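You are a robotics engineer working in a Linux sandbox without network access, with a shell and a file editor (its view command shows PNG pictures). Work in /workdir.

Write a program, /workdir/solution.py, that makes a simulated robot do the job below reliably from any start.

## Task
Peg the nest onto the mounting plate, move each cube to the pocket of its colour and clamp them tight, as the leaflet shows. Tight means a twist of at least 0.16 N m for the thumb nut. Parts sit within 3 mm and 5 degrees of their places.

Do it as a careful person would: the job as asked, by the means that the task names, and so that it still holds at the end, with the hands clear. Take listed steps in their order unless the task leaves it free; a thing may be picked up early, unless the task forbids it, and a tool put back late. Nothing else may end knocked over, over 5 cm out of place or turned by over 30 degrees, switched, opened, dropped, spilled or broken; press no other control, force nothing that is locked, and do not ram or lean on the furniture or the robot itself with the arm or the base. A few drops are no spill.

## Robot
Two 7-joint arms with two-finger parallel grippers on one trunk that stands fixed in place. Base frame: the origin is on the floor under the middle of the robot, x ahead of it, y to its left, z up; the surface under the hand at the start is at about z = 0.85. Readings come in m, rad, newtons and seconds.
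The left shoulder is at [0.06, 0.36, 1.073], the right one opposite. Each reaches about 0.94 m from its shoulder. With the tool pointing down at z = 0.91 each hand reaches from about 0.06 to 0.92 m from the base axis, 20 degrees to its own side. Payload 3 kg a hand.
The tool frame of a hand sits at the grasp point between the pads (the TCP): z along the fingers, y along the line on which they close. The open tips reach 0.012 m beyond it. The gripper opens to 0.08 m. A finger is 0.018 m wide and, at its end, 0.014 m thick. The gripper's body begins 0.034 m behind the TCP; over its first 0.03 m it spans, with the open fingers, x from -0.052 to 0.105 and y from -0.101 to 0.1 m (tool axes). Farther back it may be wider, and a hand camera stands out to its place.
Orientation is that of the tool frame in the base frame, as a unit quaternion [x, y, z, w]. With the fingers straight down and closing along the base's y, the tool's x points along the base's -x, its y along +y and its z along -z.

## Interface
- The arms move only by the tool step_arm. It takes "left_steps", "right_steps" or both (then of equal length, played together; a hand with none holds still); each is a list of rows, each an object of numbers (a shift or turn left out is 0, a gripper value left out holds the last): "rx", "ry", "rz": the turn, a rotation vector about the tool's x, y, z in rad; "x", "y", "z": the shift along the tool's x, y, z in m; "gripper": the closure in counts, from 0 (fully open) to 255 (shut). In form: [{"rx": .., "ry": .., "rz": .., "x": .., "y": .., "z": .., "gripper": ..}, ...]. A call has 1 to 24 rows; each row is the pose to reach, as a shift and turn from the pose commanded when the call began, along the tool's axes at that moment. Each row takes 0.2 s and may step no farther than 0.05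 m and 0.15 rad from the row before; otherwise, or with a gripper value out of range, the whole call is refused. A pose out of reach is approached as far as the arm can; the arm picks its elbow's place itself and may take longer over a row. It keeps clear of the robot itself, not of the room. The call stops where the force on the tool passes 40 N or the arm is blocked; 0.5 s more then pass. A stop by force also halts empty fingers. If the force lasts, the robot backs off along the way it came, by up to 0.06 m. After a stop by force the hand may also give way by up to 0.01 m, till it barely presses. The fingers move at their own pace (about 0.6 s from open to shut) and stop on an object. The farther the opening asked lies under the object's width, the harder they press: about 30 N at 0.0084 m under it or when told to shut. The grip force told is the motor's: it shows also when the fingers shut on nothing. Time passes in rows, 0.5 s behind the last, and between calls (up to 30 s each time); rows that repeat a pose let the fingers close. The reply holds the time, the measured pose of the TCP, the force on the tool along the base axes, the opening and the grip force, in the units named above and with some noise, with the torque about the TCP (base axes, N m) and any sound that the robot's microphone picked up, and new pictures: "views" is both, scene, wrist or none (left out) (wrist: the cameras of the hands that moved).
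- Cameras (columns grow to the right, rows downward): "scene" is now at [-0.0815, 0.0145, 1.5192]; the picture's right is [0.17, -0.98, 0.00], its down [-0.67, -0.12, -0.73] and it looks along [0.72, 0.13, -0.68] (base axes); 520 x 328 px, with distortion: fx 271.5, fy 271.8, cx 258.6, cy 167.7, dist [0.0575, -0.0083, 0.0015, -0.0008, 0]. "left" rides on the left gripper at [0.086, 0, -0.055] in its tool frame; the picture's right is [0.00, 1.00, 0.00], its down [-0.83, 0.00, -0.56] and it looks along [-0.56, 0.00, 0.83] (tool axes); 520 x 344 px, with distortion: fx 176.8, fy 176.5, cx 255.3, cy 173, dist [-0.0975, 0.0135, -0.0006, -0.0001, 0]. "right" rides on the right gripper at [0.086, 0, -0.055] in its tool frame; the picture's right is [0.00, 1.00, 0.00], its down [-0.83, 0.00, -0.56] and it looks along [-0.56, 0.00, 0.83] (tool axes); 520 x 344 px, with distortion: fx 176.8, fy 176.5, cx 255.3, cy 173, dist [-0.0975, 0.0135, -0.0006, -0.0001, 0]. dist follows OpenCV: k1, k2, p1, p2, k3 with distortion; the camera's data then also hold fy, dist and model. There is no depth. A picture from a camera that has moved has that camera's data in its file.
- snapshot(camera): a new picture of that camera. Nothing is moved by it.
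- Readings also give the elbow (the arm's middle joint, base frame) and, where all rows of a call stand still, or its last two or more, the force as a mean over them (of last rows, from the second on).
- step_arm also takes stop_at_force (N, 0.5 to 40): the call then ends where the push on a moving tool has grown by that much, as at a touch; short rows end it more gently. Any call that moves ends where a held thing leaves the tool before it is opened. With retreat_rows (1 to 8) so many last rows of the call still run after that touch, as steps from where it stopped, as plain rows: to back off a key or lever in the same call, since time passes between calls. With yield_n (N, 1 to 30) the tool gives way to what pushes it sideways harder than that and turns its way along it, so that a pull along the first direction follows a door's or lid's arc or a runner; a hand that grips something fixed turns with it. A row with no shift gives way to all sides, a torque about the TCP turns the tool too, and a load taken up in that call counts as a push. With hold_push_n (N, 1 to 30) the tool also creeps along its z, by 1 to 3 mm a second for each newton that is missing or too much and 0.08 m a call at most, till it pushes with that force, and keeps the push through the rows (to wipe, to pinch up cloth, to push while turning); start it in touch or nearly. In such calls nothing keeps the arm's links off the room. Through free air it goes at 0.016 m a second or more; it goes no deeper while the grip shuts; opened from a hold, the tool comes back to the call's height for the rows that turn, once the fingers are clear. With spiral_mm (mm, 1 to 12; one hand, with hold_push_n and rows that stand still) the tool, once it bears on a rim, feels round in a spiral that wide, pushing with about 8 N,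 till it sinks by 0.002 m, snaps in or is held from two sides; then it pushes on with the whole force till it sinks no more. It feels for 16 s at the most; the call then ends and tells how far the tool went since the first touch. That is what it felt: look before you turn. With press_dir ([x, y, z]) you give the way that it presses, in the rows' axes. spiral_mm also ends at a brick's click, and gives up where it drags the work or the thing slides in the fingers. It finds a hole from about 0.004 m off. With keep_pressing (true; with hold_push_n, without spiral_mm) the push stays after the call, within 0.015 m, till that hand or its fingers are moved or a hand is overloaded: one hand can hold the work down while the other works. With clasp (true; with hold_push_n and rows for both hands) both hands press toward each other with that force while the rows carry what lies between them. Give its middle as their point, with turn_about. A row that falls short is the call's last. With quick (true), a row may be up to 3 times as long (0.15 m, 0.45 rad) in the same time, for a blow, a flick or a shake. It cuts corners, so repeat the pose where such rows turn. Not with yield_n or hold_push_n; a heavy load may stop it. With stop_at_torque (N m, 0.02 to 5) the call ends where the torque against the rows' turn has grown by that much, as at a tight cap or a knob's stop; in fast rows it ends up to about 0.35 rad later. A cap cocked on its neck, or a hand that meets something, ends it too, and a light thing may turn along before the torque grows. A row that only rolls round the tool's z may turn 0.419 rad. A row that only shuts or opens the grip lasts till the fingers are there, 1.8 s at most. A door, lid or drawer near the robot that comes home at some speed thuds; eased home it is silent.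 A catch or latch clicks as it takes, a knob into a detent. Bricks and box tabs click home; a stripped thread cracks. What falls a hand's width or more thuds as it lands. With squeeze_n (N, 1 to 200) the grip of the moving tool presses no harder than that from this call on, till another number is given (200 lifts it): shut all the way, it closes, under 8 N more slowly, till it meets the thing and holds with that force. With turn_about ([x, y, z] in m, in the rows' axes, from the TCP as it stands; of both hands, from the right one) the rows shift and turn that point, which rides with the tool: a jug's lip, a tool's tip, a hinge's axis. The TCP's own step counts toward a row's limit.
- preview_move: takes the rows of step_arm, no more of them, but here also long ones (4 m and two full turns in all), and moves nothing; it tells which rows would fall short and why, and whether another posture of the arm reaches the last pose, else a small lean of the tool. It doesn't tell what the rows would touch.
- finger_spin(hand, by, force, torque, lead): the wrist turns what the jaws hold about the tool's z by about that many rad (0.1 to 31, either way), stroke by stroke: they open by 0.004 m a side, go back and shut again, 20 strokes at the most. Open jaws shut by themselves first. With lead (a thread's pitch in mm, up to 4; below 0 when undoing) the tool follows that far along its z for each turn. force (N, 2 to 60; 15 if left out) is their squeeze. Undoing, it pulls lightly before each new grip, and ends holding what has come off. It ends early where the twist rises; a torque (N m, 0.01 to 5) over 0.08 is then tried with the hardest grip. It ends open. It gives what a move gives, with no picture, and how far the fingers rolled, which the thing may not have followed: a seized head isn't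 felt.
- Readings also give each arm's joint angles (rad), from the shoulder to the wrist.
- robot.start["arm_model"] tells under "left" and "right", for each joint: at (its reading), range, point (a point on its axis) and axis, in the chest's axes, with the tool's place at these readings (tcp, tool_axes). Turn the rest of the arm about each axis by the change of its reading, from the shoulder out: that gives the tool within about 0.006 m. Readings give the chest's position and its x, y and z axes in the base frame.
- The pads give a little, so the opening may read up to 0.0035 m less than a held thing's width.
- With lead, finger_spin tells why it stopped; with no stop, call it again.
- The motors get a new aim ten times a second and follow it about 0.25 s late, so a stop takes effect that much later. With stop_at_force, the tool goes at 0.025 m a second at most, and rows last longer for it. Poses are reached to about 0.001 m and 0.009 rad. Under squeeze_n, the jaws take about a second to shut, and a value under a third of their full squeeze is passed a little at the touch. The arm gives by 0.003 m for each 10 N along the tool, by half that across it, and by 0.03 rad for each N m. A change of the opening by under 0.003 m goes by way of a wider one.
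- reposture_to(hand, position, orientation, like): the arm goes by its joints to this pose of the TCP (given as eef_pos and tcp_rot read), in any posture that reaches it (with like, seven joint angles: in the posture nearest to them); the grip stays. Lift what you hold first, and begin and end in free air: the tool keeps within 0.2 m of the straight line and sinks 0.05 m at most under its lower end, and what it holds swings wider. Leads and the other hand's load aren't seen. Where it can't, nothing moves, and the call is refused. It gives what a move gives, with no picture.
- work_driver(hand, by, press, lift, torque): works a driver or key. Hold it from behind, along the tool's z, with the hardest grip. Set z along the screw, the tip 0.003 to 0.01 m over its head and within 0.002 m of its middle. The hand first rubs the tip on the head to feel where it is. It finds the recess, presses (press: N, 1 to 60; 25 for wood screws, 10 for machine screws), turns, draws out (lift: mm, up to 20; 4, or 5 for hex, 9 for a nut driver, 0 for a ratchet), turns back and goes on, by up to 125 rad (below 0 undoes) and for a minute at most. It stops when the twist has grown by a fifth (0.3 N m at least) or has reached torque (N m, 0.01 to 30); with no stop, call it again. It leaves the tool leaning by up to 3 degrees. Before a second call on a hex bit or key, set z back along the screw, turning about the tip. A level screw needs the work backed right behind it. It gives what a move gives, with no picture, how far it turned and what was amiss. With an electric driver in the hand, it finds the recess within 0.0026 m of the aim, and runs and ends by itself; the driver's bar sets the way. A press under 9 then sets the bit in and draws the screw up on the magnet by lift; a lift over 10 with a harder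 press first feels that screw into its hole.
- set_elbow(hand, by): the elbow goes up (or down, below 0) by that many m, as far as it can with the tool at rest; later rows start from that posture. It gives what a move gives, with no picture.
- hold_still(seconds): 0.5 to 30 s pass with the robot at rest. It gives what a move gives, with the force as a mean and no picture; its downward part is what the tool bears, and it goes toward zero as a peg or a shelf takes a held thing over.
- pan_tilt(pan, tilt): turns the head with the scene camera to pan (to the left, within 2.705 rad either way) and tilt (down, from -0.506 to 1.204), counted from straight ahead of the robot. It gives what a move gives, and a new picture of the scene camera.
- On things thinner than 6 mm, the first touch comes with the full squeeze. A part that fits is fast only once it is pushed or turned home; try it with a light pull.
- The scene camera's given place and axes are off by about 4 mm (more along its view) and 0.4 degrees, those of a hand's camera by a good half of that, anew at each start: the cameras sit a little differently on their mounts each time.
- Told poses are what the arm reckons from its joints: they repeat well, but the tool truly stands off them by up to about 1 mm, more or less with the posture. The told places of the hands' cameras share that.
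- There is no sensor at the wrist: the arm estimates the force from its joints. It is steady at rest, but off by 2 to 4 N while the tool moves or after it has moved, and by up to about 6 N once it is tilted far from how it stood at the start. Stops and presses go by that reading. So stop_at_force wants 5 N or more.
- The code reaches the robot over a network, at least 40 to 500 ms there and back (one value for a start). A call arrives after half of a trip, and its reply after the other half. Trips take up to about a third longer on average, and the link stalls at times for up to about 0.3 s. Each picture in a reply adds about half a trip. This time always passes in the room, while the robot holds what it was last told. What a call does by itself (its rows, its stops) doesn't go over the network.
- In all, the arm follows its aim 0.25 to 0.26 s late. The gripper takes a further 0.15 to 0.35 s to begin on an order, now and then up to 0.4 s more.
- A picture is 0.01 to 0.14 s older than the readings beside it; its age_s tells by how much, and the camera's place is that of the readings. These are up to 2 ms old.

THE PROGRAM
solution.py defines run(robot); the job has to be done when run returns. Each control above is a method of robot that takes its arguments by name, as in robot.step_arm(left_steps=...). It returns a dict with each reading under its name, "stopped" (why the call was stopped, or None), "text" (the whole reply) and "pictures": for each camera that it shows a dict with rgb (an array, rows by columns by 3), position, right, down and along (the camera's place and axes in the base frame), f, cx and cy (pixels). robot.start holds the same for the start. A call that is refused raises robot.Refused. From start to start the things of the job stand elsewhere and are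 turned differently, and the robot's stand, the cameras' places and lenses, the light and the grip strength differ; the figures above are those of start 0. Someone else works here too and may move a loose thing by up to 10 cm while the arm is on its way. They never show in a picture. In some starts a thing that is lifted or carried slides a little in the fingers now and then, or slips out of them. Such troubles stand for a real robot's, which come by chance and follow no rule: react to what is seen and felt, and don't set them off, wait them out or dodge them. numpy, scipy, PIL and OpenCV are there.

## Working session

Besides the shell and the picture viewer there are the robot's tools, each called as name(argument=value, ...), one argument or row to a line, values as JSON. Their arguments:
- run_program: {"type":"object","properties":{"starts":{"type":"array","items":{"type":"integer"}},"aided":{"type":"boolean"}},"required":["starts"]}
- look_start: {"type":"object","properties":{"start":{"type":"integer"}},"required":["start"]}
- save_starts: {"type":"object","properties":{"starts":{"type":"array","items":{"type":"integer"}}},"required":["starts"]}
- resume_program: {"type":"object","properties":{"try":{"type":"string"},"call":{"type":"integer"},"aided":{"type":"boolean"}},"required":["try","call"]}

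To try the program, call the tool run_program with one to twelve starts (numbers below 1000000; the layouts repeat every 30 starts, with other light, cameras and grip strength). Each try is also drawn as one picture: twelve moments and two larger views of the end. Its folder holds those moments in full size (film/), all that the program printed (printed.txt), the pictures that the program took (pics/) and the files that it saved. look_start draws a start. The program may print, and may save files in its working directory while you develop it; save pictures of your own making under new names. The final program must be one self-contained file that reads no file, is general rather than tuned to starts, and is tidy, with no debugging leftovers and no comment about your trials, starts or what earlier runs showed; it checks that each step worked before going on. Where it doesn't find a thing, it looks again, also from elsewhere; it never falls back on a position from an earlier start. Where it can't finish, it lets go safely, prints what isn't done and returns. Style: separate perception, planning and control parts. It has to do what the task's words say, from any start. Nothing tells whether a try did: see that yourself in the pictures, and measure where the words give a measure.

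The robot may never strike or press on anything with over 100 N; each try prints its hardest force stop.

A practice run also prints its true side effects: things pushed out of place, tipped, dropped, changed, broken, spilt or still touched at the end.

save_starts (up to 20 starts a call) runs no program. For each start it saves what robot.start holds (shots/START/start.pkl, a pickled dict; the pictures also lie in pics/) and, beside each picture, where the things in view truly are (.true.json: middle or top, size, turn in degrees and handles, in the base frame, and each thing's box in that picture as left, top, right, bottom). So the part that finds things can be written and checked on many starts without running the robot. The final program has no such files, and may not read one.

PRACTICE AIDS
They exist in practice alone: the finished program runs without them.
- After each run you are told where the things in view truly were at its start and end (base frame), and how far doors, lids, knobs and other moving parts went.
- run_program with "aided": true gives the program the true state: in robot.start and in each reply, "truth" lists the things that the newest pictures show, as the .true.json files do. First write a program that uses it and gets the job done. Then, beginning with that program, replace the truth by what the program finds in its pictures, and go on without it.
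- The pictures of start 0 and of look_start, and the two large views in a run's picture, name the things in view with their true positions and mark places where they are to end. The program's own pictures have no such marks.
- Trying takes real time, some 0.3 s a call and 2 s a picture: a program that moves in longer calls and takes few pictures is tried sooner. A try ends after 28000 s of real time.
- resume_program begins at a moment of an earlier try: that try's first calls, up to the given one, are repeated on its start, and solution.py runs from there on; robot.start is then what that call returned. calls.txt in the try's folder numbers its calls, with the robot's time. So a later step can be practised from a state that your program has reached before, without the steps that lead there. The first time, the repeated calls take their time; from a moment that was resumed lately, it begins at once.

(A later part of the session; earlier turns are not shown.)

```bash
cd /workdir && cat dev/parts/10_head* dev/parts/20_models* dev/parts/30_view*
```

```text
"""Build the cube fixture as its leaflet shows.

The nest is pegged onto the mounting plate, the blue, red and white cubes go
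into their pockets, the cross clamp goes over the post and the thumb nut is
spun on and tightened.

Perception fits solid models of the parts to the pictures of the hand cameras,
planning picks grasps that are in reach and clear of everything else, control
turns poses into rows for the arms, and the job ties these together and checks
each step.  Units are m, rad and N; a pose is a 4 x 4 matrix.
"""
import contextlib
import itertools
import math
from dataclasses import dataclass, field, replace

import cv2
import numpy as np
from scipy.optimize import least_squares
from scipy.spatial.transform import Rotation

# --------------------------------------------------------------------------
# Geometry
# --------------------------------------------------------------------------

QUARTER = math.pi / 2
UP = np.array([0.0, 0.0, 1.0])


def turn(vector):
    return Rotation.from_rotvec(vector).as_matrix()


def turn_vector(rotation):
    return Rotation.from_matrix(rotation).as_rotvec()


def frame(position=(0, 0, 0), rotation=np.eye(3)):
    pose = np.eye(4)
    pose[:3, :3], pose[:3, 3] = rotation, position
    return pose


def upright(x=0.0, y=0.0, z=0.0, yaw=0.0):
    return frame((x, y, z), turn(UP * yaw))


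def inverse(pose):
    return frame(-pose[:3, :3].T @ pose[:3, 3], pose[:3, :3].T)


def transform(pose, points):
    return np.asarray(points, float) @ pose[:3, :3].T + pose[:3, 3]


def shifted(pose, offset):
    return frame(pose[:3, 3] + offset, pose[:3, :3])


def raised(pose, height):
    return shifted(pose, UP * height)


def wrap(angle, period=2 * math.pi):
    return (angle + period / 2) % period - period / 2


def yaw_of(pose):
    return math.atan2(pose[1, 0] - pose[0, 1], pose[0, 0] + pose[1, 1])


def tilt_of(pose):
    return math.acos(np.clip(pose[2, 2], -1, 1))


def levelled(pose):
    return upright(*pose[:3, 3], yaw_of(pose))


def flat_distance(a, b):
    return float(np.linalg.norm(a[:2, 3] - b[:2, 3]))


def unit(vectors):
    return vectors / np.maximum(np.linalg.norm(vectors, axis=-1, keepdims=True), 1e-12)


@dataclass(frozen=True)
class Solid:
    """A box, or a cylinder about its z, given by its middle and half sizes."""
    pose: np.ndarray
    half: np.ndarray
    paint: str = "other"
    round: bool = False
    traced: bool = False

    def moved(self, pose):
        return replace(self, pose=pose @ self.pose)


def box(x, y, z, paint="other", traced=False, yaw=0.0):
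    """A box from its spans; a single number stands for a span of that width about 0."""
    spans = np.array([(-s / 2, s / 2) if np.isscalar(s) else sorted(s) for s in (x, y, z)])
    pose = upright(yaw=yaw) @ frame(spans.mean(1))
    return Solid(pose, np.ptp(spans, axis=1) / 2, paint, False, traced)


def cylinder(diameter, z, paint, traced=False, at=(0, 0)):
    solid = box(diameter, diameter, z, paint, traced).moved(upright(*at))
    return replace(solid, round=True)


def placed(solids, pose):
    return [solid.moved(pose) for solid in solids]


# --------------------------------------------------------------------------
# The parts and the hand
# --------------------------------------------------------------------------

TABLE_Z = 0.85
PLATE_WIDTH, PLATE_HEIGHT, PEG_OFFSET, PEG_LENGTH = 0.2, 0.015, 0.0468, 0.008
POCKET_OFFSET, PATCH_WIDTH = 0.0355, 0.037
FLOOR_Z, POCKET_Z, RIM_Z, POST_Z, STUD_Z = 0.005, 0.006, 0.014, 0.073, 0.093    # over the nest's underside
POST_WIDTH, STUD_LEAD_IN, THREAD_PITCH_MM = 0.012, 0.008, 1.25
CUBE_SIZE = 0.0497
CLAMP_Z, HUB_WIDTH, HUB_HEIGHT, ARM_HEIGHT = POCKET_Z + 0.05, 0.028, 0.02, 0.006
NUT_WIDTH, NUT_HEIGHT, BOSS_HEIGHT = 0.027, 0.0158, 0.0053
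SKIN = 0.0002

# In the order of the leaflet, as seen from the robot: x away from it, y to its left.
POCKETS = (("blue", 1, 1), ("blue", -1, 1), ("red", 1, -1), ("white", -1, -1))
CORNERS = tuple(itertools.product((-1, 1), repeat=2))
PLATE_HOLES = ([(0.0232, (0, 0))] + [(0.0052, (0, s * 0.055)) for s in (-1, 1)]
               + [(0.0072, (i * PEG_OFFSET, j * PEG_OFFSET)) for i, j in CORNERS])

PAINTS = {"blue": (0.25, 0.5, 1.2), "red": (1.4, 0.55, 0.5), "white": (1.3, 1.3, 1.3),
          "orange": (1.3, 0.7, 0.35), "gold": (0.8, 0.65, 0.25), "steel": (1.0, 1.0, 1.0),
          "dark": (0.3, 0.3, 0.3), "tray": (0.3, 0.55, 0.85)}


@dataclass(frozen=True, eq=False)
class Part:
    """A kind of thing.  Its origin is the middle of its underside (the plate: of its top)."""
    name: str
    solids: list                # what it looks like
    hull: list                  # the room that it takes
    period: float = QUARTER     # the turn about z after which it looks the same


def nest_solids():
    solids = [box(0.132, 0.132, (0, FLOOR_Z), "dark"),
              box(POST_WIDTH, POST_WIDTH, (RIM_Z, POST_Z - 0.002), traced=True, yaw=QUARTER / 2),
              cylinder(0.008, (POST_Z - 0.002, STUD_Z), "other")]
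    for colour, i, j in POCKETS:
        pocket = [box(PATCH_WIDTH, PATCH_WIDTH, (FLOOR_Z, FLOOR_Z + SKIN), colour, traced=True)]
        pocket += [box((0.026, 0.0285), 0.057, (FLOOR_Z, RIM_Z), "dark", yaw=k * QUARTER)
                   for k in range(4)]
        solids += placed(pocket, upright(i * POCKET_OFFSET, j * POCKET_OFFSET))
    return solids


def solid_part(name, body, marks=(), period=QUARTER):
    return Part(name, body + list(marks), body, period)


PLATE = solid_part("mounting plate", [box(PLATE_WIDTH, PLATE_WIDTH, (-PLATE_HEIGHT, -SKIN), "steel")],
                   [cylinder(d, (-SKIN, 0), "dark", True, at) for d, at in PLATE_HOLES], math.pi)
NEST = Part("nest", nest_solids(),
            [box(0.132, 0.132, (-PEG_LENGTH, RIM_Z)),
             box(POST_WIDTH, POST_WIDTH, (RIM_Z, STUD_Z), yaw=QUARTER / 2)], 2 * math.pi)
CUBES = {colour: solid_part(colour + " cube", [box(CUBE_SIZE, CUBE_SIZE, (0, CUBE_SIZE), colour, True)])
         for colour in ("blue", "red", "white")}
CLAMP = solid_part("cross clamp",
                   [box(0.12, 0.016, (0, ARM_HEIGHT), "orange", True, k * QUARTER) for k in range(2)]
                   + [box(HUB_WIDTH, HUB_WIDTH, (0, HUB_HEIGHT), "orange", True)],
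                   [box(0.0128, 0.0128, (HUB_HEIGHT, HUB_HEIGHT + SKIN), "dark", True)])
NUT = solid_part("thumb nut",
                 [cylinder(NUT_WIDTH, (BOSS_HEIGHT, NUT_HEIGHT), "gold", True),
                  cylinder(0.014, (0, BOSS_HEIGHT), "gold")],
                 [cylinder(0.0084, (NUT_HEIGHT, NUT_HEIGHT + SKIN), "dark", True)])
TRAY = solid_part("tray",
                  [box(0.16, 0.33, (0, 0.004), "tray", True)]
                  + [box((s * 0.08, s * 0.085), 0.34, (0, 0.014), "tray", True) for s in (-1, 1)]
                  + [box(0.17, (s * 0.165, s * 0.17), (0, 0.014), "tray", True) for s in (-1, 1)], period=math.pi)

TABLE = box(3.0, 3.0, (TABLE_Z - 0.1, TABLE_Z))
# The leaflet's stand and the screw feeder behind the plate, in the plate's frame.
BACKDROP = [box((0, side * 0.012), 0.43, (-0.29, 0.004)).moved(frame((0.31, 0.09, 0.25), turn((0, side * 0.35, 0))))
            for side in (-1, 1)] + [box((0.34, 0.56), (0.28, 0.5), (-PLATE_HEIGHT, 0.15))]

FULL_GAP, TIP_REACH = 0.08, 0.012
HAND_BODY = [box(0.05, 0.206, (-0.11, -0.034)), box((-0.052, -0.025), 0.034, (-0.082, -0.045)),
             box((0.073, 0.111), 0.036, (-0.084, -0.048)), box((0.02, 0.09), 0.012, (-0.1, -0.07)),
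             box(0.09, 0.09, (-0.26, -0.11)), box(0.13, 0.13, (-0.155, -0.11))]


def finger_solids(gap):
    profile = ((0.019, 0.0, 0.0155, -0.006, TIP_REACH), (0.022, 0.009, 0.021, -0.016, -0.006),
               (0.025, 0.011, 0.027, -0.036, -0.016))
    return [box(width, (side * (gap / 2 + inner), side * (gap / 2 + outer)), (back, front), "finger")
            for side in (-1, 1) for width, inner, outer, back, front in profile]


# --------------------------------------------------------------------------
# Perception: pictures
# --------------------------------------------------------------------------

WORK_AREA = ((0.3, 1.12), (-0.75, 0.75))


class View:
    """One picture with its camera; `hand` holds the solids of the hand that hide a part of it."""

    def __init__(self, picture, correction, bias, hand):
        axes = np.column_stack([picture["right"], picture["down"], picture["along"]])
        self.told = frame(picture["position"] + bias, Rotation.from_matrix(axes).as_matrix())
        self.pose = corrected(self.told, correction)
        self.focal = np.array([picture["f"], picture.get("fy", picture["f"])])
        self.centre = np.array([picture["cx"], picture["cy"]])
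        self.dist = np.array(picture.get("dist", np.zeros(5)), float)
        self.hand = list(hand)
        self.image = cv2.GaussianBlur(np.asarray(picture["rgb"], np.float32), (0, 0), 0.6) + 6
        self.size = np.array(self.image.shape[1::-1])
        self.image /= self._table_colour()

    @property
    def eye(self):
        return self.pose[:3, 3]

    def project(self, points, pose=None):
        """Pixels of points; those behind the camera or far outside its field land outside."""
        pose = self.pose if pose is None else pose
        local = (points - pose[:3, 3]) @ pose[:3, :3]
        x, y = np.moveaxis(local[..., :2] / np.maximum(local[..., 2:], 1e-6), -1, 0)
        k1, k2, p1, p2, k3 = self.dist
        r2 = np.minimum(x * x + y * y, 9.0)
        radial = 1 + r2 * (k1 + r2 * (k2 + r2 * k3))
        bent = np.stack([x * radial + 2 * p1 * x * y + p2 * (r2 + 2 * x * x),
                         y * radial + p1 * (r2 + 2 * y * y) + 2 * p2 * x * y], -1)
        return np.where((r2 < 9.0)[..., None], bent * self.focal + self.centre, -99.0)

    def contains(self, pixels, margin=2):
        return np.all((pixels >= margin) & (pixels < self.size - 1 - margin), axis=-1)

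    def sees(self, points):
        """Which points lie in the picture and are not behind the hand."""
        hidden = cast(self.eye, points - self.eye, self.hand)[0] < 1
        return self.contains(self.project(points)) & ~hidden

    def sample(self, pixels):
        grid = np.asarray(pixels, np.float32).reshape(-1, pixels.shape[-2], 2)
        colours = cv2.remap(self.image, grid, None, cv2.INTER_CUBIC, borderMode=cv2.BORDER_REPLICATE)
        return np.maximum(colours, 0.01).reshape(pixels.shape[:-1] + (3,))

    def _table_colour(self):
        """The colour of the grey table, by which brightness and colour cast are taken out."""
        points = plane_grid(WORK_AREA, 0.012, TABLE_Z).reshape(-1, 3)
        points = points[self.sees(points)]
        colours = self.sample(self.project(points)) if len(points) > 50 else self.image[::4, ::4]
        logs = np.log(colours.reshape(-1, 3))
        logs = logs[np.ptp(logs, axis=1) <= max(0.35, np.percentile(np.ptp(logs, axis=1), 10))]
        level = logs.mean(1)
        lit = level >= np.percentile(level, 30)
        return np.exp(np.median(logs[lit] - level[lit, None], axis=0) + np.percentile(level, 60))


def corrected(camera, correction):
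    return camera @ frame(correction[:3], turn(correction[3:]))


def plane_grid(area, step, z):
    xs, ys = (np.arange(low, high, step) for low, high in area)
    x, y = np.meshgrid(xs, ys)
    return np.stack([x, y, np.full_like(x, z)], -1)


def ramp(value, low, high):
    return np.clip((value - low) / (high - low), 0, 1)


def likeness(paint, rgb):
    """How well colours that are relative to the table's match a paint, from 0 to 1."""
    r, g, b = np.moveaxis(rgb, -1, 0)
    if paint == "white":
        return ramp(g, 0.4, 0.9) * ramp(np.abs(r - b) / g, 0.4, 0.25)
    if paint == "dark":
        return ramp(g, 0.9, 0.45)
    high, low = (b, r) if paint in ("blue", "tray") else (r, b)
    hue = (g - low) / np.maximum(high - low, 1e-3)
    least, most = {"blue": (-0.1, 0.39), "tray": (0.3, 0.8), "red": (-0.2, 0.22),
                   "orange": (0.22, 0.56), "gold": (0.58, 1.1)}[paint]
    return (ramp(high / low, 1.25, 1.7) * ramp(hue, least - 0.05, least + 0.05)
            * ramp(hue, most + 0.05, most - 0.05))


def cast(eye, rays, solids):
    """Where rays from the eye first meet the solids: (multiple of the ray, index, face)."""
    depth = np.full(len(rays), np.inf)
    index = np.full(len(rays), -1)
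    face = np.zeros(len(rays), int)
    for number, solid in enumerate(solids):
        start = (eye - solid.pose[:3, 3]) @ solid.pose[:3, :3]
        way = rays @ solid.pose[:3, :3]
        way = np.where(np.abs(way) < 1e-12, 1e-12, way)
        enter = (-np.sign(way) * solid.half - start) / way
        leave = (np.sign(way) * solid.half - start) / way
        if solid.round:
            square = np.sum(way[:, :2] ** 2, axis=1)
            middle = -way[:, :2] @ start[:2] / square
            inside = middle ** 2 - (start[:2] @ start[:2] - solid.half[0] ** 2) / square
            chord = np.sign(inside) * np.sqrt(np.abs(inside))
            enter[:, :2], leave[:, :2] = (middle - chord)[:, None], (middle + chord)[:, None]
        first = enter.max(1)
        hit = (first < leave.min(1)) & (first > 0) & (first < depth)
        depth[hit], index[hit], face[hit] = first[hit], number, enter[hit].argmax(1)
    return depth, index, face
```

```bash
cd /workdir && cat dev/parts/40_fit* dev/parts/50_find*
```

```text
# --------------------------------------------------------------------------
# Perception: fitting a part's edges to pictures
# --------------------------------------------------------------------------

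# How far a fit may stray from its guess: shifts along, then turns about, x, y and z.
ON_TABLE = (0.02, 0.02, 0.001, 0.004, 0.004, 0.5)
ANY_POSE = (0.02, 0.02, 0.006, 0.1, 0.1, 0.5)
NUT_POSE = (0.02, 0.02, 0.006, 0.2, 0.2, 0.01)
SEATED_POSE = (0.01, 0.01, 0.0005, 0.02, 0.02, 0.1)
PIXEL_NOISE = 0.5
EDGE_EVIDENCE = 20      # the errors along an edge are alike, so a view counts as this many points at most


@dataclass
class Match:
    """A part's fitted pose, with the shares of its edges and faces that the pictures bear out."""
    part: Part
    pose: np.ndarray
    support: float
    colour: float
    count: int

    @property
    def quality(self):
        return self.support * self.colour if self.count >= 15 else 0.0


def edge_points(solids, spacing):
    """Points and tangents along the edges of the solids that are traced."""
    points, tangents = [], []
    for solid in (s for s in solids if s.traced):
        thin = solid.half[2] < 2 * SKIN
        lines = []
        if solid.round:
            angles = np.linspace(0, 2 * math.pi, max(12, int(12 * solid.half[0] / spacing)), False)
            ring = np.column_stack([np.cos(angles), np.sin(angles), np.zeros_like(angles)])
            lines = [((ring + UP * side) * solid.half, np.cross(UP, ring))
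                     for side in ((1,) if thin else (-1, 1))]
        else:
            for axis, corner in itertools.product(range(2 if thin else 3), CORNERS):
                count = max(1, int(2 * solid.half[axis] / spacing))
                steps = np.linspace(-1, 1, count + 2)[1:-1]
                line = np.insert(np.tile(corner, (count, 1)).astype(float), axis, steps, 1)
                if not thin or corner[1] > 0:
                    lines.append((line * solid.half, np.tile(np.eye(3)[axis], (count, 1))))
        points += [transform(solid.pose, line) for line, _ in lines]
        tangents += [along @ solid.pose[:3, :3].T for _, along in lines]
    return np.vstack(points), np.vstack(tangents)


def colour_step(paint_a, paint_b):
    """The way in which the colour changes from one paint to another; zeros if it is unknown."""
    a, b = PAINTS.get(paint_a), PAINTS.get(paint_b)
    step = np.subtract(b or (0, 0, 0), a or (0, 0, 0)).astype(float)
    if a is None or b is None:
        step -= step.mean()
    return unit(step) if np.linalg.norm(step) > 0.1 else np.zeros(3)


def visible_edges(view, solids, others):
    """The solids' edges that show in a view: points, normals in the picture, colour steps."""
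    distance = np.linalg.norm(solids[0].pose[:3, 3] - view.eye)
    points, tangents = edge_points(solids, min(0.004, 2.5 * distance / view.focal[0]))
    scene = solids + list(others) + view.hand
    rays = points - view.eye
    length = np.linalg.norm(rays, axis=1, keepdims=True)
    across = unit(np.cross(rays, tangents)) * length / view.focal[0]
    pixels = view.project(points)
    keep = view.contains(pixels, 4) & (cast(view.eye, rays, scene)[0] > 1 - 0.0007 / length[:, 0])
    sides = [cast(view.eye, rays + across * side, scene) for side in (-1.2, 1.2)]
    for depth, index, _ in sides + [cast(view.eye, rays + across * s, scene) for s in (-3, 3)]:
        keep &= (index < len(scene) - len(view.hand)) | (depth > 1.15)
    (_, index_a, face_a), (_, index_b, face_b) = sides
    paints = [solid.paint for solid in scene] + ["other"]
    keep &= (index_a != index_b) | (face_a != face_b)
    keep &= (index_a >= 0) | (index_b >= 0)
    pairs = [(paints[a], paints[b]) for a, b in zip(index_a[keep], index_b[keep])]
    known = {pair: colour_step(*pair) for pair in set(pairs)}
    steps = np.array([known[pair] for pair in pairs]).reshape(-1, 3)
    points, pixels = points[keep], pixels[keep]
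    along = unit(view.project(points + 1e-4 * tangents[keep]) - pixels)
    normals = along[:, ::-1] * (1, -1)
    normals *= np.sign(np.sum(normals * (view.project(points + across[keep]) - pixels), 1))[:, None]
    return points, normals, steps


def find_edges(view, points, normals, steps, reach):
    """Look along the normals for the edges: where they lie, and how clear they are (0 to 1)."""
    offsets = np.arange(-reach - 1.5, reach + 1.6, 0.5)
    along = normals[:, ::-1] * (1, -1)
    line = view.project(points)[:, None] + offsets[None, :, None] * normals[:, None]
    profile = np.mean([view.sample(line + s * along[:, None]) for s in (-0.8, 0, 0.8)], axis=0)
    change = profile[:, 2:] - profile[:, :-2]
    signed = np.einsum("nkc,nc->nk", change, steps)
    slope = np.where(steps.any(1)[:, None], signed, np.linalg.norm(change, axis=2))
    contrast = slope / (profile[:, 1:-1].mean(2) + 0.25)
    before, here, after = slope[:, :-2], slope[:, 1:-1], slope[:, 2:]
    clear = np.maximum(contrast[:, 1:-1], 0)
    peak = (here >= before) & (here > after)
    merit = peak * clear / (clear + 0.15) * np.exp(-0.5 * (offsets[2:-2] / reach) ** 2)
    best = (np.arange(len(points)), merit.argmax(1))
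    bend = np.minimum(before[best] - 2 * here[best] + after[best], -1e-9)
    offset = offsets[2:-2][best[1]] + np.clip(0.25 * (before[best] - after[best]) / bend, -0.5, 0.5)
    pixels = view.project(points) + offset[:, None] * normals
    return pixels, peak[best] * ramp(clear[best], 0.015, 0.07)


def observe(view, part, pose, reach, others=()):
    """The part's edges as a view shows them: own points, normals, pixels and weights."""
    points, normals, steps = visible_edges(view, placed(part.solids, pose), others)
    if not len(points):
        return points, normals, normals, np.zeros(0)
    pixels, weights = find_edges(view, points, normals, steps, reach)
    return transform(inverse(pose), points), normals, pixels, weights


def edge_errors(view, pose, seen, camera=None):
    points, normals, pixels, _ = seen
    return np.sum((view.project(transform(pose, points), camera) - pixels) * normals, axis=1)


def nudged(pose, change, axes):
    return frame(pose[:3, 3] + axes @ change[:3], turn(axes @ change[3:]) @ pose[:3, :3])


def fit(part, guess, views, freedom, reach=5.0, axes=np.eye(3), others=(), start=np.zeros(6)):
    """Fit the part's edges to the views, beginning at the guess changed by `start`."""
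    change, prior = np.array(start, float), np.diag(1 / np.square(freedom))
    for span in (reach, reach * 0.7, max(reach * 0.45, 1.5), 1.5, 1.5):
        seen = [observe(view, part, nudged(guess, change, axes), span, others) for view in views]
        weights = np.concatenate([s[3] * EDGE_EVIDENCE / max(s[3].sum(), EDGE_EVIDENCE) for s in seen])

        def errors(trial):
            pose = nudged(guess, trial, axes)
            return np.concatenate([edge_errors(view, pose, s) for view, s in zip(views, seen)])

        error = errors(change)
        slopes = np.column_stack([(errors(change + d) - error) / 1e-5 for d in np.eye(6) * 1e-5])
        step = np.zeros(6)
        for scale in np.geomspace(span * 0.7, max(span * 0.2, 0.4), 4):
            trust = weights / (1 + ((error + slopes @ step) / scale) ** 2) ** 2 / PIXEL_NOISE ** 2
            step = -np.linalg.solve(slopes.T @ (slopes * trust[:, None]) + prior,
                                    slopes.T @ (trust * error) + prior @ change)
        change += step
    pose = nudged(guess, change, axes)
    hits = np.concatenate([s[3] for s in seen]) * ramp(np.abs(errors(change)), 1.2, 0.6)
    return Match(part, pose, hits.sum() / max(len(hits), 1), colour_share(part, pose, views, others),
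                 len(hits))


def fit_from(starts, part, guess, views, freedom, good, **options):
    """Fit from one start after the other till the quality is good; else the best of these fits."""
    matches = []
    for start in starts:
        matches.append(fit(part, guess, views, freedom, start=start, **options))
        if matches[-1].quality >= good:
            break
    return max(matches, key=lambda match: match.quality)


def starts_about(**changes):
    """Starts for a fit, the nearest first: all blends of the given changes of x, y, z, rx, ry and rz."""
    values = [(0.0,) + changes.get(name, ()) for name in ("x", "y", "z", "rx", "ry", "rz")]
    return sorted(itertools.product(*values), key=lambda s: math.hypot(*s[:3]) + 0.03 * math.hypot(*s[3:]))


def colour_share(part, pose, views, others=()):
    """The share of the part's visible painted tops that show their paint, for the worst paint."""
    solids, shares = placed(part.solids, pose), {}
    spread = np.array([(x, y, 1) for x in np.linspace(-0.7, 0.7, 5) for y in np.linspace(-0.7, 0.7, 5)])
    for view, (number, solid) in itertools.product(views, enumerate(solids)):
        if solid.traced and solid.paint in PAINTS and solid.half[:2].min() > 0.007:
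            points = transform(solid.pose, spread * solid.half * ((0.7, 0.7, 1) if solid.round else 1))
            first = cast(view.eye, points - view.eye, solids + list(others) + view.hand)[1]
            pixels = view.project(points)
            pixels = pixels[(first == number) & view.contains(pixels)]
            if len(pixels):
                shares.setdefault(solid.paint, []).extend(likeness(solid.paint, view.sample(pixels)))
    return min((float(np.mean(s)) for s in shares.values() if len(s) >= 8), default=0.0)


def calibrate(views, poses):
    """The error of a hand camera's mount and the plate's pose, from views of the plate's holes."""
    seen = [observe(view, PLATE, pose, 1.5) for view, pose in zip(views, poses)]
    spread = np.array([0.003, 0.003, 0.004, 0.007, 0.007, 0.007])

    def errors(x):
        edges = [edge_errors(view, upright(*x[6:]), s, corrected(view.told, x[:6])) * s[3]
                 for view, s in zip(views, seen)]
        height = (x[8] - TABLE_Z - PLATE_HEIGHT) / 0.001
        return np.concatenate(edges + [PIXEL_NOISE * np.append(x[:6] / spread, height)])

    start = np.concatenate([np.zeros(6), poses[0][:3, 3], [yaw_of(poses[0])]])
    x = least_squares(errors, start, x_scale=0.001, loss="soft_l1", f_scale=PIXEL_NOISE).x
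    return x[:6], upright(*x[6:])


# --------------------------------------------------------------------------
# Perception: searching the table
# --------------------------------------------------------------------------

class TopView:
    """A view as seen from straight above on one level, turned so that its x lies along a yaw."""

    def __init__(self, layers, origin, step, yaw):
        rows, columns = layers["seen"].shape
        cos, sin = abs(math.cos(yaw)), abs(math.sin(yaw))
        self.size = (int(columns * cos + rows * sin) + 1, int(columns * sin + rows * cos) + 1)
        spin = turn(UP * yaw)[:2, :2]
        self.warp = np.column_stack([spin, np.array([columns, rows]) / 2 - spin @ self.size / 2])
        self.layers, self.origin, self.step, self.turned = layers, origin, step, {}

    def __getitem__(self, name):
        if name not in self.turned:
            if name in ("edge x", "edge y"):
                slope = cv2.Sobel(self["rgb"], -1, int(name == "edge x"), int(name == "edge y")) / 4
                contrast = np.linalg.norm(slope, axis=2) / (self["rgb"].mean(2) + 0.25)
                self.turned[name] = contrast / (contrast + 0.12)
            else:
                if name not in self.layers:
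                    self.layers[name] = likeness(name, self.layers["rgb"]) * self.layers["seen"]
                self.turned[name] = cv2.warpAffine(self.layers[name].astype(np.float32), self.warp, self.size,
                                                   flags=cv2.INTER_LINEAR | cv2.WARP_INVERSE_MAP)
        return self.turned[name]

    def mean(self, name, width, length=None, at=(0, 0)):
        """For each cell, a layer's mean over a rectangle that lies `at` from that cell."""
        cells = [2 * int(round(s / self.step / 2 - 0.5 + 1e-6)) + 1 for s in (width, length or width)]
        x, y = (int(round(s / self.step)) for s in at)
        return np.roll(cv2.blur(self[name], tuple(max(c, 1) for c in cells)), (-y, -x), (0, 1))

    def place(self, row, column):
        return self.origin + self.warp @ (column, row, 1) * self.step


def plate_score(top):
    hole = top.mean("light", 0.04) - top.mean("light", 0.014)
    small = [top.mean("light", 0.018, at=at) - top.mean("light", 0.005, at=at) for _, at in PLATE_HOLES[1:]]
    lines = np.minimum(top.mean("edge x", 0.05, 0.12, (0.04, 0)), top.mean("edge x", 0.05, 0.12, (-0.04, 0)))
    return (np.minimum(hole, 0.8) + np.mean(np.clip(small, -0.1, 0.15), axis=0) * 5 - 2 * lines) * top.mean("seen", 0.1)


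def nest_score(top):
    def patch(colour, i, j):
        at = (i * POCKET_OFFSET, j * POCKET_OFFSET)
        return 2 * top.mean(colour, 0.034, at=at) - 1.5 * top.mean(colour, 0.06, at=at)
    return sum(patch(*pocket) for pocket in POCKETS) / 4


def clamp_score(top):
    arms = (top.mean("orange", 0.112, 0.014) + top.mean("orange", 0.014, 0.112)) / 2
    return arms - top.mean("orange", 0.12)


def nut_score(top):
    return top.mean("gold", 0.024) - top.mean("gold", 0.06)


def tray_score(top):
    return 2 * top.mean("tray", 0.17, 0.34) - top.mean("tray", 0.21, 0.38)


def cube_score(colour):
    def score(top):
        half = CUBE_SIZE / 2
        sides = [top.mean("edge x", 0.005, 0.04, (s * half, 0)) for s in (-1, 1)]
        sides += [top.mean("edge y", 0.04, 0.005, (0, s * half)) for s in (-1, 1)]
        rough = top.mean("edge x", 0.036) + top.mean("edge y", 0.036)
        outline = np.mean(np.sqrt(np.maximum(sides, 0)), axis=0) ** 2
        return (outline - rough * 0.7 + 0.2) * top.mean(colour, 0.044) ** 2 * top.mean("seen", 0.06) ** 2
    return score


@dataclass(frozen=True)
class Search:
    """How a part is looked for and when it counts as found."""
    score: object       # rates each cell of a TopView as the part's place
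    rest: float         # the height of the part's origin when it lies on the table
    level: float        # the height over its origin at which the score looks
    yaws: np.ndarray
    freedom: tuple
    least_score: float
    least_quality: float


SEARCHES = {
    PLATE: Search(plate_score, TABLE_Z + PLATE_HEIGHT, 0, np.radians(np.arange(-12, 13, 3)),
                  (0.02, 0.02, 0.004, 0.01, 0.01, 0.5), 0.3, 0.65),
    NEST: Search(nest_score, TABLE_Z + 0.011, FLOOR_Z, np.radians(np.arange(0, 360, 10)), ANY_POSE, 0.3, 0.45),
    CLAMP: Search(clamp_score, TABLE_Z + 0.002, ARM_HEIGHT, np.radians(np.arange(0, 90, 6)),
                  (0.02, 0.02, 0.004, 0.03, 0.03, 0.5), 0.3, 0.45),
    NUT: Search(nut_score, TABLE_Z, 0.012, np.zeros(1), (0.02, 0.02, 0.003, 0.2, 0.2, 0.01), 0.25, 0.3),
    TRAY: Search(tray_score, TABLE_Z, 0.008, np.radians(np.arange(0, 180, 10)), ON_TABLE, 0.3, 0.22),
    **{part: Search(cube_score(colour), TABLE_Z, CUBE_SIZE, np.radians(np.arange(0, 90, 6)),
                    (0.02, 0.02, 0.002, 0.004, 0.004, 0.5), 0.2, 0.72 if colour == "white" else 0.55)
       for colour, part in CUBES.items()},
}


def around(pose, radius):
    return tuple((middle - radius, middle + radius) for middle in pose[:2, 3])


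def candidates(part, view, area, lift, count, screens):
    """The likeliest poses of a part in one view, if it lies flat, `lift` over the table."""
    search, step = SEARCHES[part], 0.002
    points = plane_grid(area, step, search.rest + search.level + lift)
    coarse = points[::3, ::3]
    seen = view.sees(coarse.reshape(-1, 3)).reshape(coarse.shape[:2])
    seen &= np.linalg.norm(coarse - view.eye, axis=2) < 2.8 * (view.eye[2] - TABLE_Z)
    seen &= cast(view.eye, coarse.reshape(-1, 3) - view.eye, screens)[0].reshape(seen.shape) > 1
    if not seen.any():
        return []
    rows, columns = (slice(3 * i.min(), 3 * i.max() + 3) for i in np.nonzero(seen))
    points = points[rows, columns]
    seen = np.kron(seen, np.ones((3, 3)))[rows, columns][:points.shape[0], :points.shape[1]]
    rgb = view.sample(view.project(points))
    layers = {"rgb": rgb, "light": np.log(rgb[..., 1]), "seen": seen}
    found = []
    for yaw in search.yaws:
        top = TopView(layers, points[0, 0, :2], step, yaw)
        score = search.score(top).astype(np.float32) * (top["seen"] > 0.5)
        peaks = (score >= cv2.dilate(score, np.ones((15, 15)))) & (score > search.least_score)
        found += [(score[r, c], upright(*top.place(r, c), search.rest + lift, yaw))
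                  for r, c in zip(*np.nonzero(peaks))]
    best = []
    for _, pose in sorted(found, key=lambda item: -item[0]):
        if len(best) < count and all(flat_distance(pose, other) > 0.012 for other in best):
            best.append(pose)
    return best


def find(part, view, area=WORK_AREA, lifts=(0.0,), others=(), count=4):
    """The places in an area where a view shows the part, the best first."""
    search, matches = SEARCHES[part], []
    for lift in lifts:
        for guess in candidates(part, view, area, lift, count, others):
            reach = np.clip(0.006 * view.focal[0] / np.linalg.norm(guess[:3, 3] - view.eye), 3, 8)
            matches.append(fit(part, guess, [view], search.freedom, reach, others=others))
    return sorted((m for m in matches if m.quality >= search.least_quality), key=lambda m: -m.quality)
```

```bash
cd /workdir && cat dev/parts/60_plan* dev/parts/70_control*
```

```text
# --------------------------------------------------------------------------
# Planning
# --------------------------------------------------------------------------

TOOL_DOWN = frame(rotation=np.diag([-1.0, 1.0, -1.0]))
VIEW_CENTRE = 0.072             # how far beyond the TCP a hand camera's axis meets the tool's
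HAND_CAMERA = np.array([0.086, 0.0, -0.055])
WRIST_BACK, WRIST_ASIDE, WRIST_REACH, ROLL_RANGE = 0.207, 0.088, 0.714, math.radians(153)
TRAVEL_ROOM, GRASP_ROOM, POST_HEIGHT, MOST_FITTING_LEAN = 0.018, 0.0015, 1.15, 0.2
LOW_THINGS = box(3.0, 3.0, (TABLE_Z - 0.1, TABLE_Z + 0.04))     # where a thing may have been moved to unseen
# To reach far the tool leans (rad) and takes a part off its middle (as a share of Grip.inset).
STRETCHES = sorted(itertools.product((0.25, 0.4, 0.52, 0.64, 0.75, 0.87, 1.0), (0.0, 0.5, 1.0)),
                   key=lambda stretch: stretch[0] + 0.6 * stretch[1] ** 2)


def backed_off(tool, distance):
    return tool @ frame((0, 0, -distance))


def clearance(solids, obstacles):
    """The least gap between two sets of solids along their separating axes; below 0 they overlap."""
    if not obstacles:
        return np.inf
    a, b = (np.array([s.pose for s in group]) for group in (solids, obstacles))
    half_a, half_b = (np.array([s.half for s in group]) for group in (solids, obstacles))
    axes_a, axes_b = np.broadcast_arrays(a[:, None, :3, :3].swapaxes(2, 3), b[None, :, :3, :3].swapaxes(2, 3))
    crossed = np.cross(axes_a[:, :, :, None], axes_b[:, :, None]).reshape(len(a), len(b), 9, 3)
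    axes = unit(np.concatenate([axes_a, axes_b, crossed], axis=2))
    apart = np.abs(axes @ (b[None, :, :3, 3] - a[:, None, :3, 3])[..., None])
    for own, half, group, shape in ((axes_a, half_a, solids, (-1, 1, 1, 1)), (axes_b, half_b, obstacles, (-1, 1, 1))):
        spans = np.abs(axes @ own.swapaxes(2, 3)) * half.reshape(shape[:-1] + (3,))
        flat = np.where(np.reshape([s.round for s in group], shape),
                        np.hypot(spans[..., :1], spans[..., 1:2]), spans[..., :1] + spans[..., 1:2])
        apart -= flat + spans[..., 2:]
    return float(np.where(np.linalg.norm(axes, axis=3) > 0.5, apart[..., 0], -1).max(2).min())


@dataclass(frozen=True)
class Arm:
    """What an arm reaches and the room that it takes."""
    side: str
    sign: int

    @property
    def shoulder(self):
        return np.array([0.06, 0.36 * self.sign, 1.073])

    def post(self, x, aside):
        """The tool pointing down, high over the table on this arm's own side."""
        return upright(x, aside * self.sign, POST_HEIGHT) @ TOOL_DOWN

    def _wrist(self, tool):
        """The way from the shoulder to the wrist, and from there out to the tool's axis."""
        axis = tool[:3, 2]
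        offset = tool[:3, 3] - WRIST_BACK * axis - self.shoulder
        outward = unit(offset - axis * (offset @ axis))
        return offset - WRIST_ASIDE * outward, outward

    def slack(self, tool):
        return WRIST_REACH - np.linalg.norm(self._wrist(tool)[0])

    def azimuth(self, pose):
        x, y, _ = pose[:3, 3] - self.shoulder
        return math.atan2(y, x)

    def roll(self, tool):
        """The last joint's angle from the middle of its range."""
        outward = self._wrist(tool)[1]
        return wrap(math.atan2(-outward @ tool[:3, 1], -outward @ tool[:3, 0]) + self.sign * QUARTER / 2)

    def reaches(self, *tools):
        return all(self.slack(tool) > 0 and abs(self.roll(tool)) < ROLL_RANGE for tool in tools)

    def solids(self, tool, gap):
        """The fingers, the hand and the forearm."""
        offset = self._wrist(tool)[0]
        slope = math.asin(offset[2] / np.linalg.norm(offset))
        wrist = upright(*(self.shoulder + offset), math.atan2(offset[1], offset[0])) @ frame(rotation=turn((0, -slope, 0)))
        return placed(finger_solids(gap) + HAND_BODY, tool) + [box((-0.25, 0.05), 0.18, 0.115).moved(wrist)]

    def path(self, start, goal, step=0.04):
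        """Poses along a straight line, turning the way round that the last joint allows."""
        swing = self.roll(goal) + self.azimuth(goal) - self.roll(start) - self.azimuth(start)
        lean = turn_vector(turn(-UP * swing) @ goal[:3, :3] @ start[:3, :3].T)
        shift = goal[:3, 3] - start[:3, 3]
        count = math.ceil(max(np.linalg.norm(shift) / step, (abs(swing) + np.linalg.norm(lean)) / 0.14, 1))
        return [frame(start[:3, 3] + shift * t, turn(UP * swing * t) @ turn(lean * t) @ start[:3, :3])
                for t in np.arange(1, count + 1) / count]


ARMS = (Arm("left", 1), Arm("right", -1))


def route(arm, start, goal, gap, load, obstacles):
    """Poses up, across and down, no higher than the hand and its load (in the tool's frame) need."""
    for height in np.arange(min(start[2, 3], goal[2, 3]), 1.3, 0.012):
        a, b = (raised(end, max(height - end[2, 3], 0)) for end in (start, goal))
        across = arm.path(a, b, 0.03)
        if all(clearance(arm.solids(tool, gap) + placed(load, tool), obstacles + [LOW_THINGS]) > TRAVEL_ROOM
               for tool in [a, b] + across):
            up, down = (arm.path(*ends, 0.025) if ends[0][2, 3] != ends[1][2, 3] else [] for ends in ((start, a), (b, goal)))
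            return up + across + down
    return None


def viewpoint(arm, target, yaw, distance, obstacles, pitch=0.0):
    """A free pose from which the hand camera sees a point, leaning back as far as the reach needs."""
    sight = unit(np.array([0, 0, VIEW_CENTRE]) - HAND_CAMERA)
    spot = frame(target)
    heading = upright(yaw=arm.azimuth(spot))
    for lean, farther in itertools.product(np.arange(0, 1.0, 0.1), (0, 0.03, 0.06, 0.1)):
        tool = (spot @ heading @ frame(rotation=turn((0, -lean, 0)) @ turn(UP * yaw)) @ TOOL_DOWN
                @ frame(rotation=turn((0, pitch, 0))) @ frame(-HAND_CAMERA - sight * (distance + farther)))
        if arm.reaches(tool) and clearance(arm.solids(tool, FULL_GAP), obstacles) > TRAVEL_ROOM:
            return tool
    return None


def lookouts(arms, spot, distance, obstacles):
    """Arms and poses from which to see a spot from several sides, the easiest first."""
    found = [(arm, viewpoint(arm, spot[:3, 3], yaw, distance, obstacles + [TABLE]))
             for arm in arms for yaw in np.arange(-2.4, 2.5, 0.8)]
    return sorted(((arm, tool) for arm, tool in found if tool is not None),
                  key=lambda item: strain(*item) + 2 * tilt_of(item[1] @ TOOL_DOWN))


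@dataclass(frozen=True)
class Grip:
    """How a part is taken: the TCP on its axis, the pads on faces that lie `width` apart."""
    width: float
    heights: tuple      # of the TCP over the part's origin, the best first
    yaws: np.ndarray
    openings: tuple     # the widest first
    inset: float = 0.0  # how far off the axis the pads still hold


GRIPS = {
    NEST: Grip(POST_WIDTH, (0.065,), QUARTER * (np.arange(4) + 0.5), (0.05, 0.03)),
    CLAMP: Grip(HUB_WIDTH, (0.021, 0.024), QUARTER * np.arange(4), (0.06, 0.044)),
    NUT: Grip(NUT_WIDTH, (0.016, 0.019, 0.0215), QUARTER * np.arange(16) / 4, (0.056, 0.044, 0.036)),
    **{part: Grip(CUBE_SIZE, (0.045,), QUARTER * np.arange(4), (FULL_GAP, 0.068, 0.058), 0.021) for part in CUBES.values()},
}


@dataclass(frozen=True)
class Grasp:
    arm: Arm
    hold: np.ndarray    # the tool in the part's frame
    opening: float
    cost: float


def grasps(arm, part, pose, obstacles, lean=0.0, inset=0.0):
    """The ways in which an arm can take a part, with the tool leaning about the pads' axis."""
    grip, below = GRIPS[part], [TABLE] + placed(part.hull, pose)
    for yaw, side in itertools.product(grip.yaws, (-1, 1) if lean else (0,)):
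        options = []
        for (rank, height), opening in itertools.product(enumerate(grip.heights), grip.openings):
            hold = upright(z=height, yaw=yaw) @ TOOL_DOWN
            hold = hold @ frame((-side * inset * grip.inset, 0, 0), turn((0, side * lean, 0)))
            tool = pose @ hold
            stations = [tool, backed_off(tool, 0.025), backed_off(tool, VIEW_CENTRE), raised(tool, 0.03)]
            if arm.reaches(*stations) and clearance(arm.solids(tool, opening), below) > GRASP_ROOM:
                room = min(clearance(arm.solids(station, opening), obstacles) for station in stations)
                if room > GRASP_ROOM:
                    cost = 0.01 / min(room, (opening - grip.width) / 2, 0.015) + 0.5 * rank + strain(arm, tool)
                    options.append(Grasp(arm, hold, opening, cost))
        if options:
            yield min(options, key=lambda grasp: grasp.cost)


def strain(arm, tool):
    """How unwelcome a pose is: the last joint far from its middle, the arm stretched or across the body."""
    across = ramp(-arm.sign * arm.azimuth(tool), 0.5, 1.0)
    return float(0.15 * arm.roll(tool) ** 2 + ramp(arm.slack(tool), 0.05, 0) + across)


def alike(part, pose):
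    """The poses in which a part is as good as in this one."""
    period = QUARTER / 4 if part is NUT else part.period
    return [pose @ upright(yaw=yaw) for yaw in np.arange(0, 2 * math.pi - 1e-6, period)]


def landings(arm, part, hold, goals, height, obstacles):
    """The goals at which an arm can set a held part down from a height, each with its cost."""
    gap = GRIPS[part].width + 0.006
    for goal in goals:
        tool = goal @ hold
        if arm.reaches(tool, raised(tool, height)):
            room = min(clearance(arm.solids(raised(tool, up), gap), obstacles) for up in (0, 0.02, height))
            if room > 0:
                yield strain(arm, tool) + 0.004 / (min(room, 0.01) + 0.004), goal


def best_landing(arm, part, hold, goals, height, obstacles):
    return min(landings(arm, part, hold, goals, height, obstacles), key=lambda landing: landing[0], default=None)


def resting_place(arm, part, pose, hold, spots, obstacles):
    """The first of some spots on which an arm can set a part down, as a pose of the part."""
    for spot in spots:
        yaw = yaw_of(pose) + arm.azimuth(spot) - arm.azimuth(pose)
        goals = [spot @ upright(yaw=yaw + extra) for extra in (0, 0.4, -0.4)]
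        for _, goal in landings(arm, part, hold, goals, 0.04, obstacles):
            if arm.slack(goal @ hold) > 0.02:
                return goal
    return None


def plan_fitting(part, pose, seat, height, obstacles):
    """The best grasp with which a part goes straight to its seat; None if there is none."""
    options = [replace(grasp, cost=grasp.cost + cost)
               for arm in ARMS for grasp in grasps(arm, part, pose, obstacles)
               for cost, _ in landings(arm, part, grasp.hold, alike(part, seat), height, obstacles)]
    return min(options, key=lambda grasp: grasp.cost, default=None)


def plan_relay(part, pose, spots, obstacles):
    """The grasp with the least lean with which a part goes to one of some spots; None if there is none."""
    for lean, inset in [(0.0, 0.0)] + STRETCHES:
        options = [grasp for arm in ARMS for grasp in grasps(arm, part, pose, obstacles, lean, inset)]
        for grasp in sorted(options, key=lambda grasp: grasp.cost):
            if resting_place(grasp.arm, part, pose, grasp.hold, spots, obstacles) is not None:
                return replace(grasp, cost=grasp.cost + 10 + 5 * lean)
    return None


def free_spots(part, pose, plate, seat, obstacles):
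    """Roomy places on the table from which an arm gets a part to its seat, the nearest first."""
    x, y, _ = plate[:3, 3]
    grid = plane_grid(((x - 0.24, x + 0.16), (y - 0.42, y + 0.5)), 0.03, SEARCHES[part].rest)
    arms = [arm for arm in ARMS if arm.slack(raised(seat, 0.12) @ TOOL_DOWN) > 0.005]
    radius = max(np.linalg.norm(solid.half[:2]) for solid in part.hull)
    room = [cylinder(2 * radius + 0.07, (-0.01, 0.1), "other")]
    spots = [upright(*point) for point in grid.reshape(-1, 3)]
    spots = [spot for spot in spots if any(arm.slack(raised(spot, 0.1) @ TOOL_DOWN) > 0.05 for arm in arms)
             and flat_distance(spot, pose) > 0.05 and clearance(placed(room, spot), obstacles) > 0]
    return sorted(spots, key=lambda spot: flat_distance(spot, pose))


# --------------------------------------------------------------------------
# Control
# --------------------------------------------------------------------------

MAX_ROWS, SETTLE_ROWS = 24, 3
SHUT = 255
TOUCH_N = 8.0


def closure(gap):
    return int(np.clip(round(SHUT * (1 - gap / FULL_GAP)), 0, SHUT))


def rows_to(start, poses):
    """Rows that take the tool from one pose through others."""
    steps = (inverse(start) @ pose for pose in poses)
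    return [dict(zip(("x", "y", "z", "rx", "ry", "rz"), map(float, (*step[:3, 3], *turn_vector(step[:3, :3])))))
            for step in steps]


class Hand:
    """One arm with its gripper and camera."""

    def __init__(self, robot, arm):
        self.robot, self.arm, self.side = robot, arm, arm.side
        self.reply = robot.start
        self.correction = np.zeros(6)   # of the camera's mount
        self.bias = np.zeros(3)         # makes the places that the two arms reckon agree
        self.aim = self.pose            # the pose last commanded, from which rows count

    @property
    def pose(self):
        rotation = Rotation.from_quat(self.reply[self.side + "_tcp_rot"]).as_matrix()
        return frame(self.reply[self.side + "_eef_pos"] + self.bias, rotation)

    @property
    def gap(self):
        return self.reply[self.side + "_finger_gap"]

    @property
    def twist(self):
        return self.reply[self.side + "_torque"][2]

    def adjust(self, correction, shift):
        self.correction, self.bias, self.aim = correction, self.bias + shift, shifted(self.aim, shift)

    def holds(self, width):
        return -0.004 < self.gap - width < 0.002

    def look(self):
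        picture = self.robot.snapshot(camera=self.side)["pictures"][self.side]
        return View(picture, self.correction, self.bias, placed(finger_solids(self.gap) + HAND_BODY[:1], self.pose))

    def follow(self, poses, settle=0, gripper=None, **options):
        """Go through the poses; False if the call was stopped or the last pose was missed."""
        poses = list(poses) or [self.aim]
        poses += poses[-1:] * settle
        while poses:
            count = len(poses) if len(poses) <= MAX_ROWS else min(MAX_ROWS, len(poses) - settle - 1)
            rows = rows_to(self.aim, poses[:count])
            if gripper is not None:
                rows[0]["gripper"] = gripper
            self.reply = self.robot.step_arm(**{self.side + "_steps": rows}, **options)
            self.aim, poses = poses[count - 1], poses[count:]
            if self.reply["stopped"] or np.linalg.norm((self.aim - self.pose)[:3, 3]) > 0.008:
                self.aim = self.pose
                return False
        return True

    def glide(self, poses, gripper=None):
        """Go through free air and come to rest; there the measured pose tells what is commanded."""
        arrived = self.follow(poses, SETTLE_ROWS, gripper)
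        error = inverse(self.aim) @ self.pose
        if np.linalg.norm(error[:3, 3]) > 0.0007 or np.linalg.norm(turn_vector(error[:3, :3])) > 0.004:
            self.aim = self.pose
        return arrived

    def glide_to(self, goal, step=0.02):
        return self.glide(self.arm.path(self.aim, goal, step))

    def feel(self, goal, step=0.005, settle=0):
        """Move slowly and stop at a touch."""
        return self.follow(self.arm.path(self.aim, goal, step), settle, stop_at_force=TOUCH_N)

    def open(self, gap):
        self.follow([], settle=2, gripper=closure(gap))

    def shut(self):
        self.follow([], gripper=SHUT)

    def wait(self):
        self.follow([], settle=SETTLE_ROWS)

    def feel_for_hole(self):
        """Push down and feel round in a spiral till the held part sinks."""
        down = (-self.pose[2, :3]).tolist()
        self.reply = self.robot.step_arm(**{self.side + "_steps": [{"z": 0.0}] * 5},
                                         hold_push_n=10, spiral_mm=4, press_dir=down)
        self.aim = self.pose

    def spin(self, torque):
        """Screw on what lies between the fingers; True once it has stopped the fingers."""
        self.reply = self.robot.finger_spin(hand=self.side, by=31, lead=THREAD_PITCH_MM, torque=torque)
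        self.aim = self.pose
        return bool(self.reply["stopped"])

    def try_twist(self, wanted):
        """Grip what lies between the fingers and turn it on; the greatest twist that it bears."""
        self.follow([self.aim @ upright(yaw=0.06)], SETTLE_ROWS)
        idle, greatest = self.twist, 0.0
        self.shut()
        for _ in range(24):
            self.follow([self.aim @ upright(yaw=0.025)], 1)
            greatest = max(greatest, self.twist - idle)
            if greatest >= wanted:
                break
        return greatest
```

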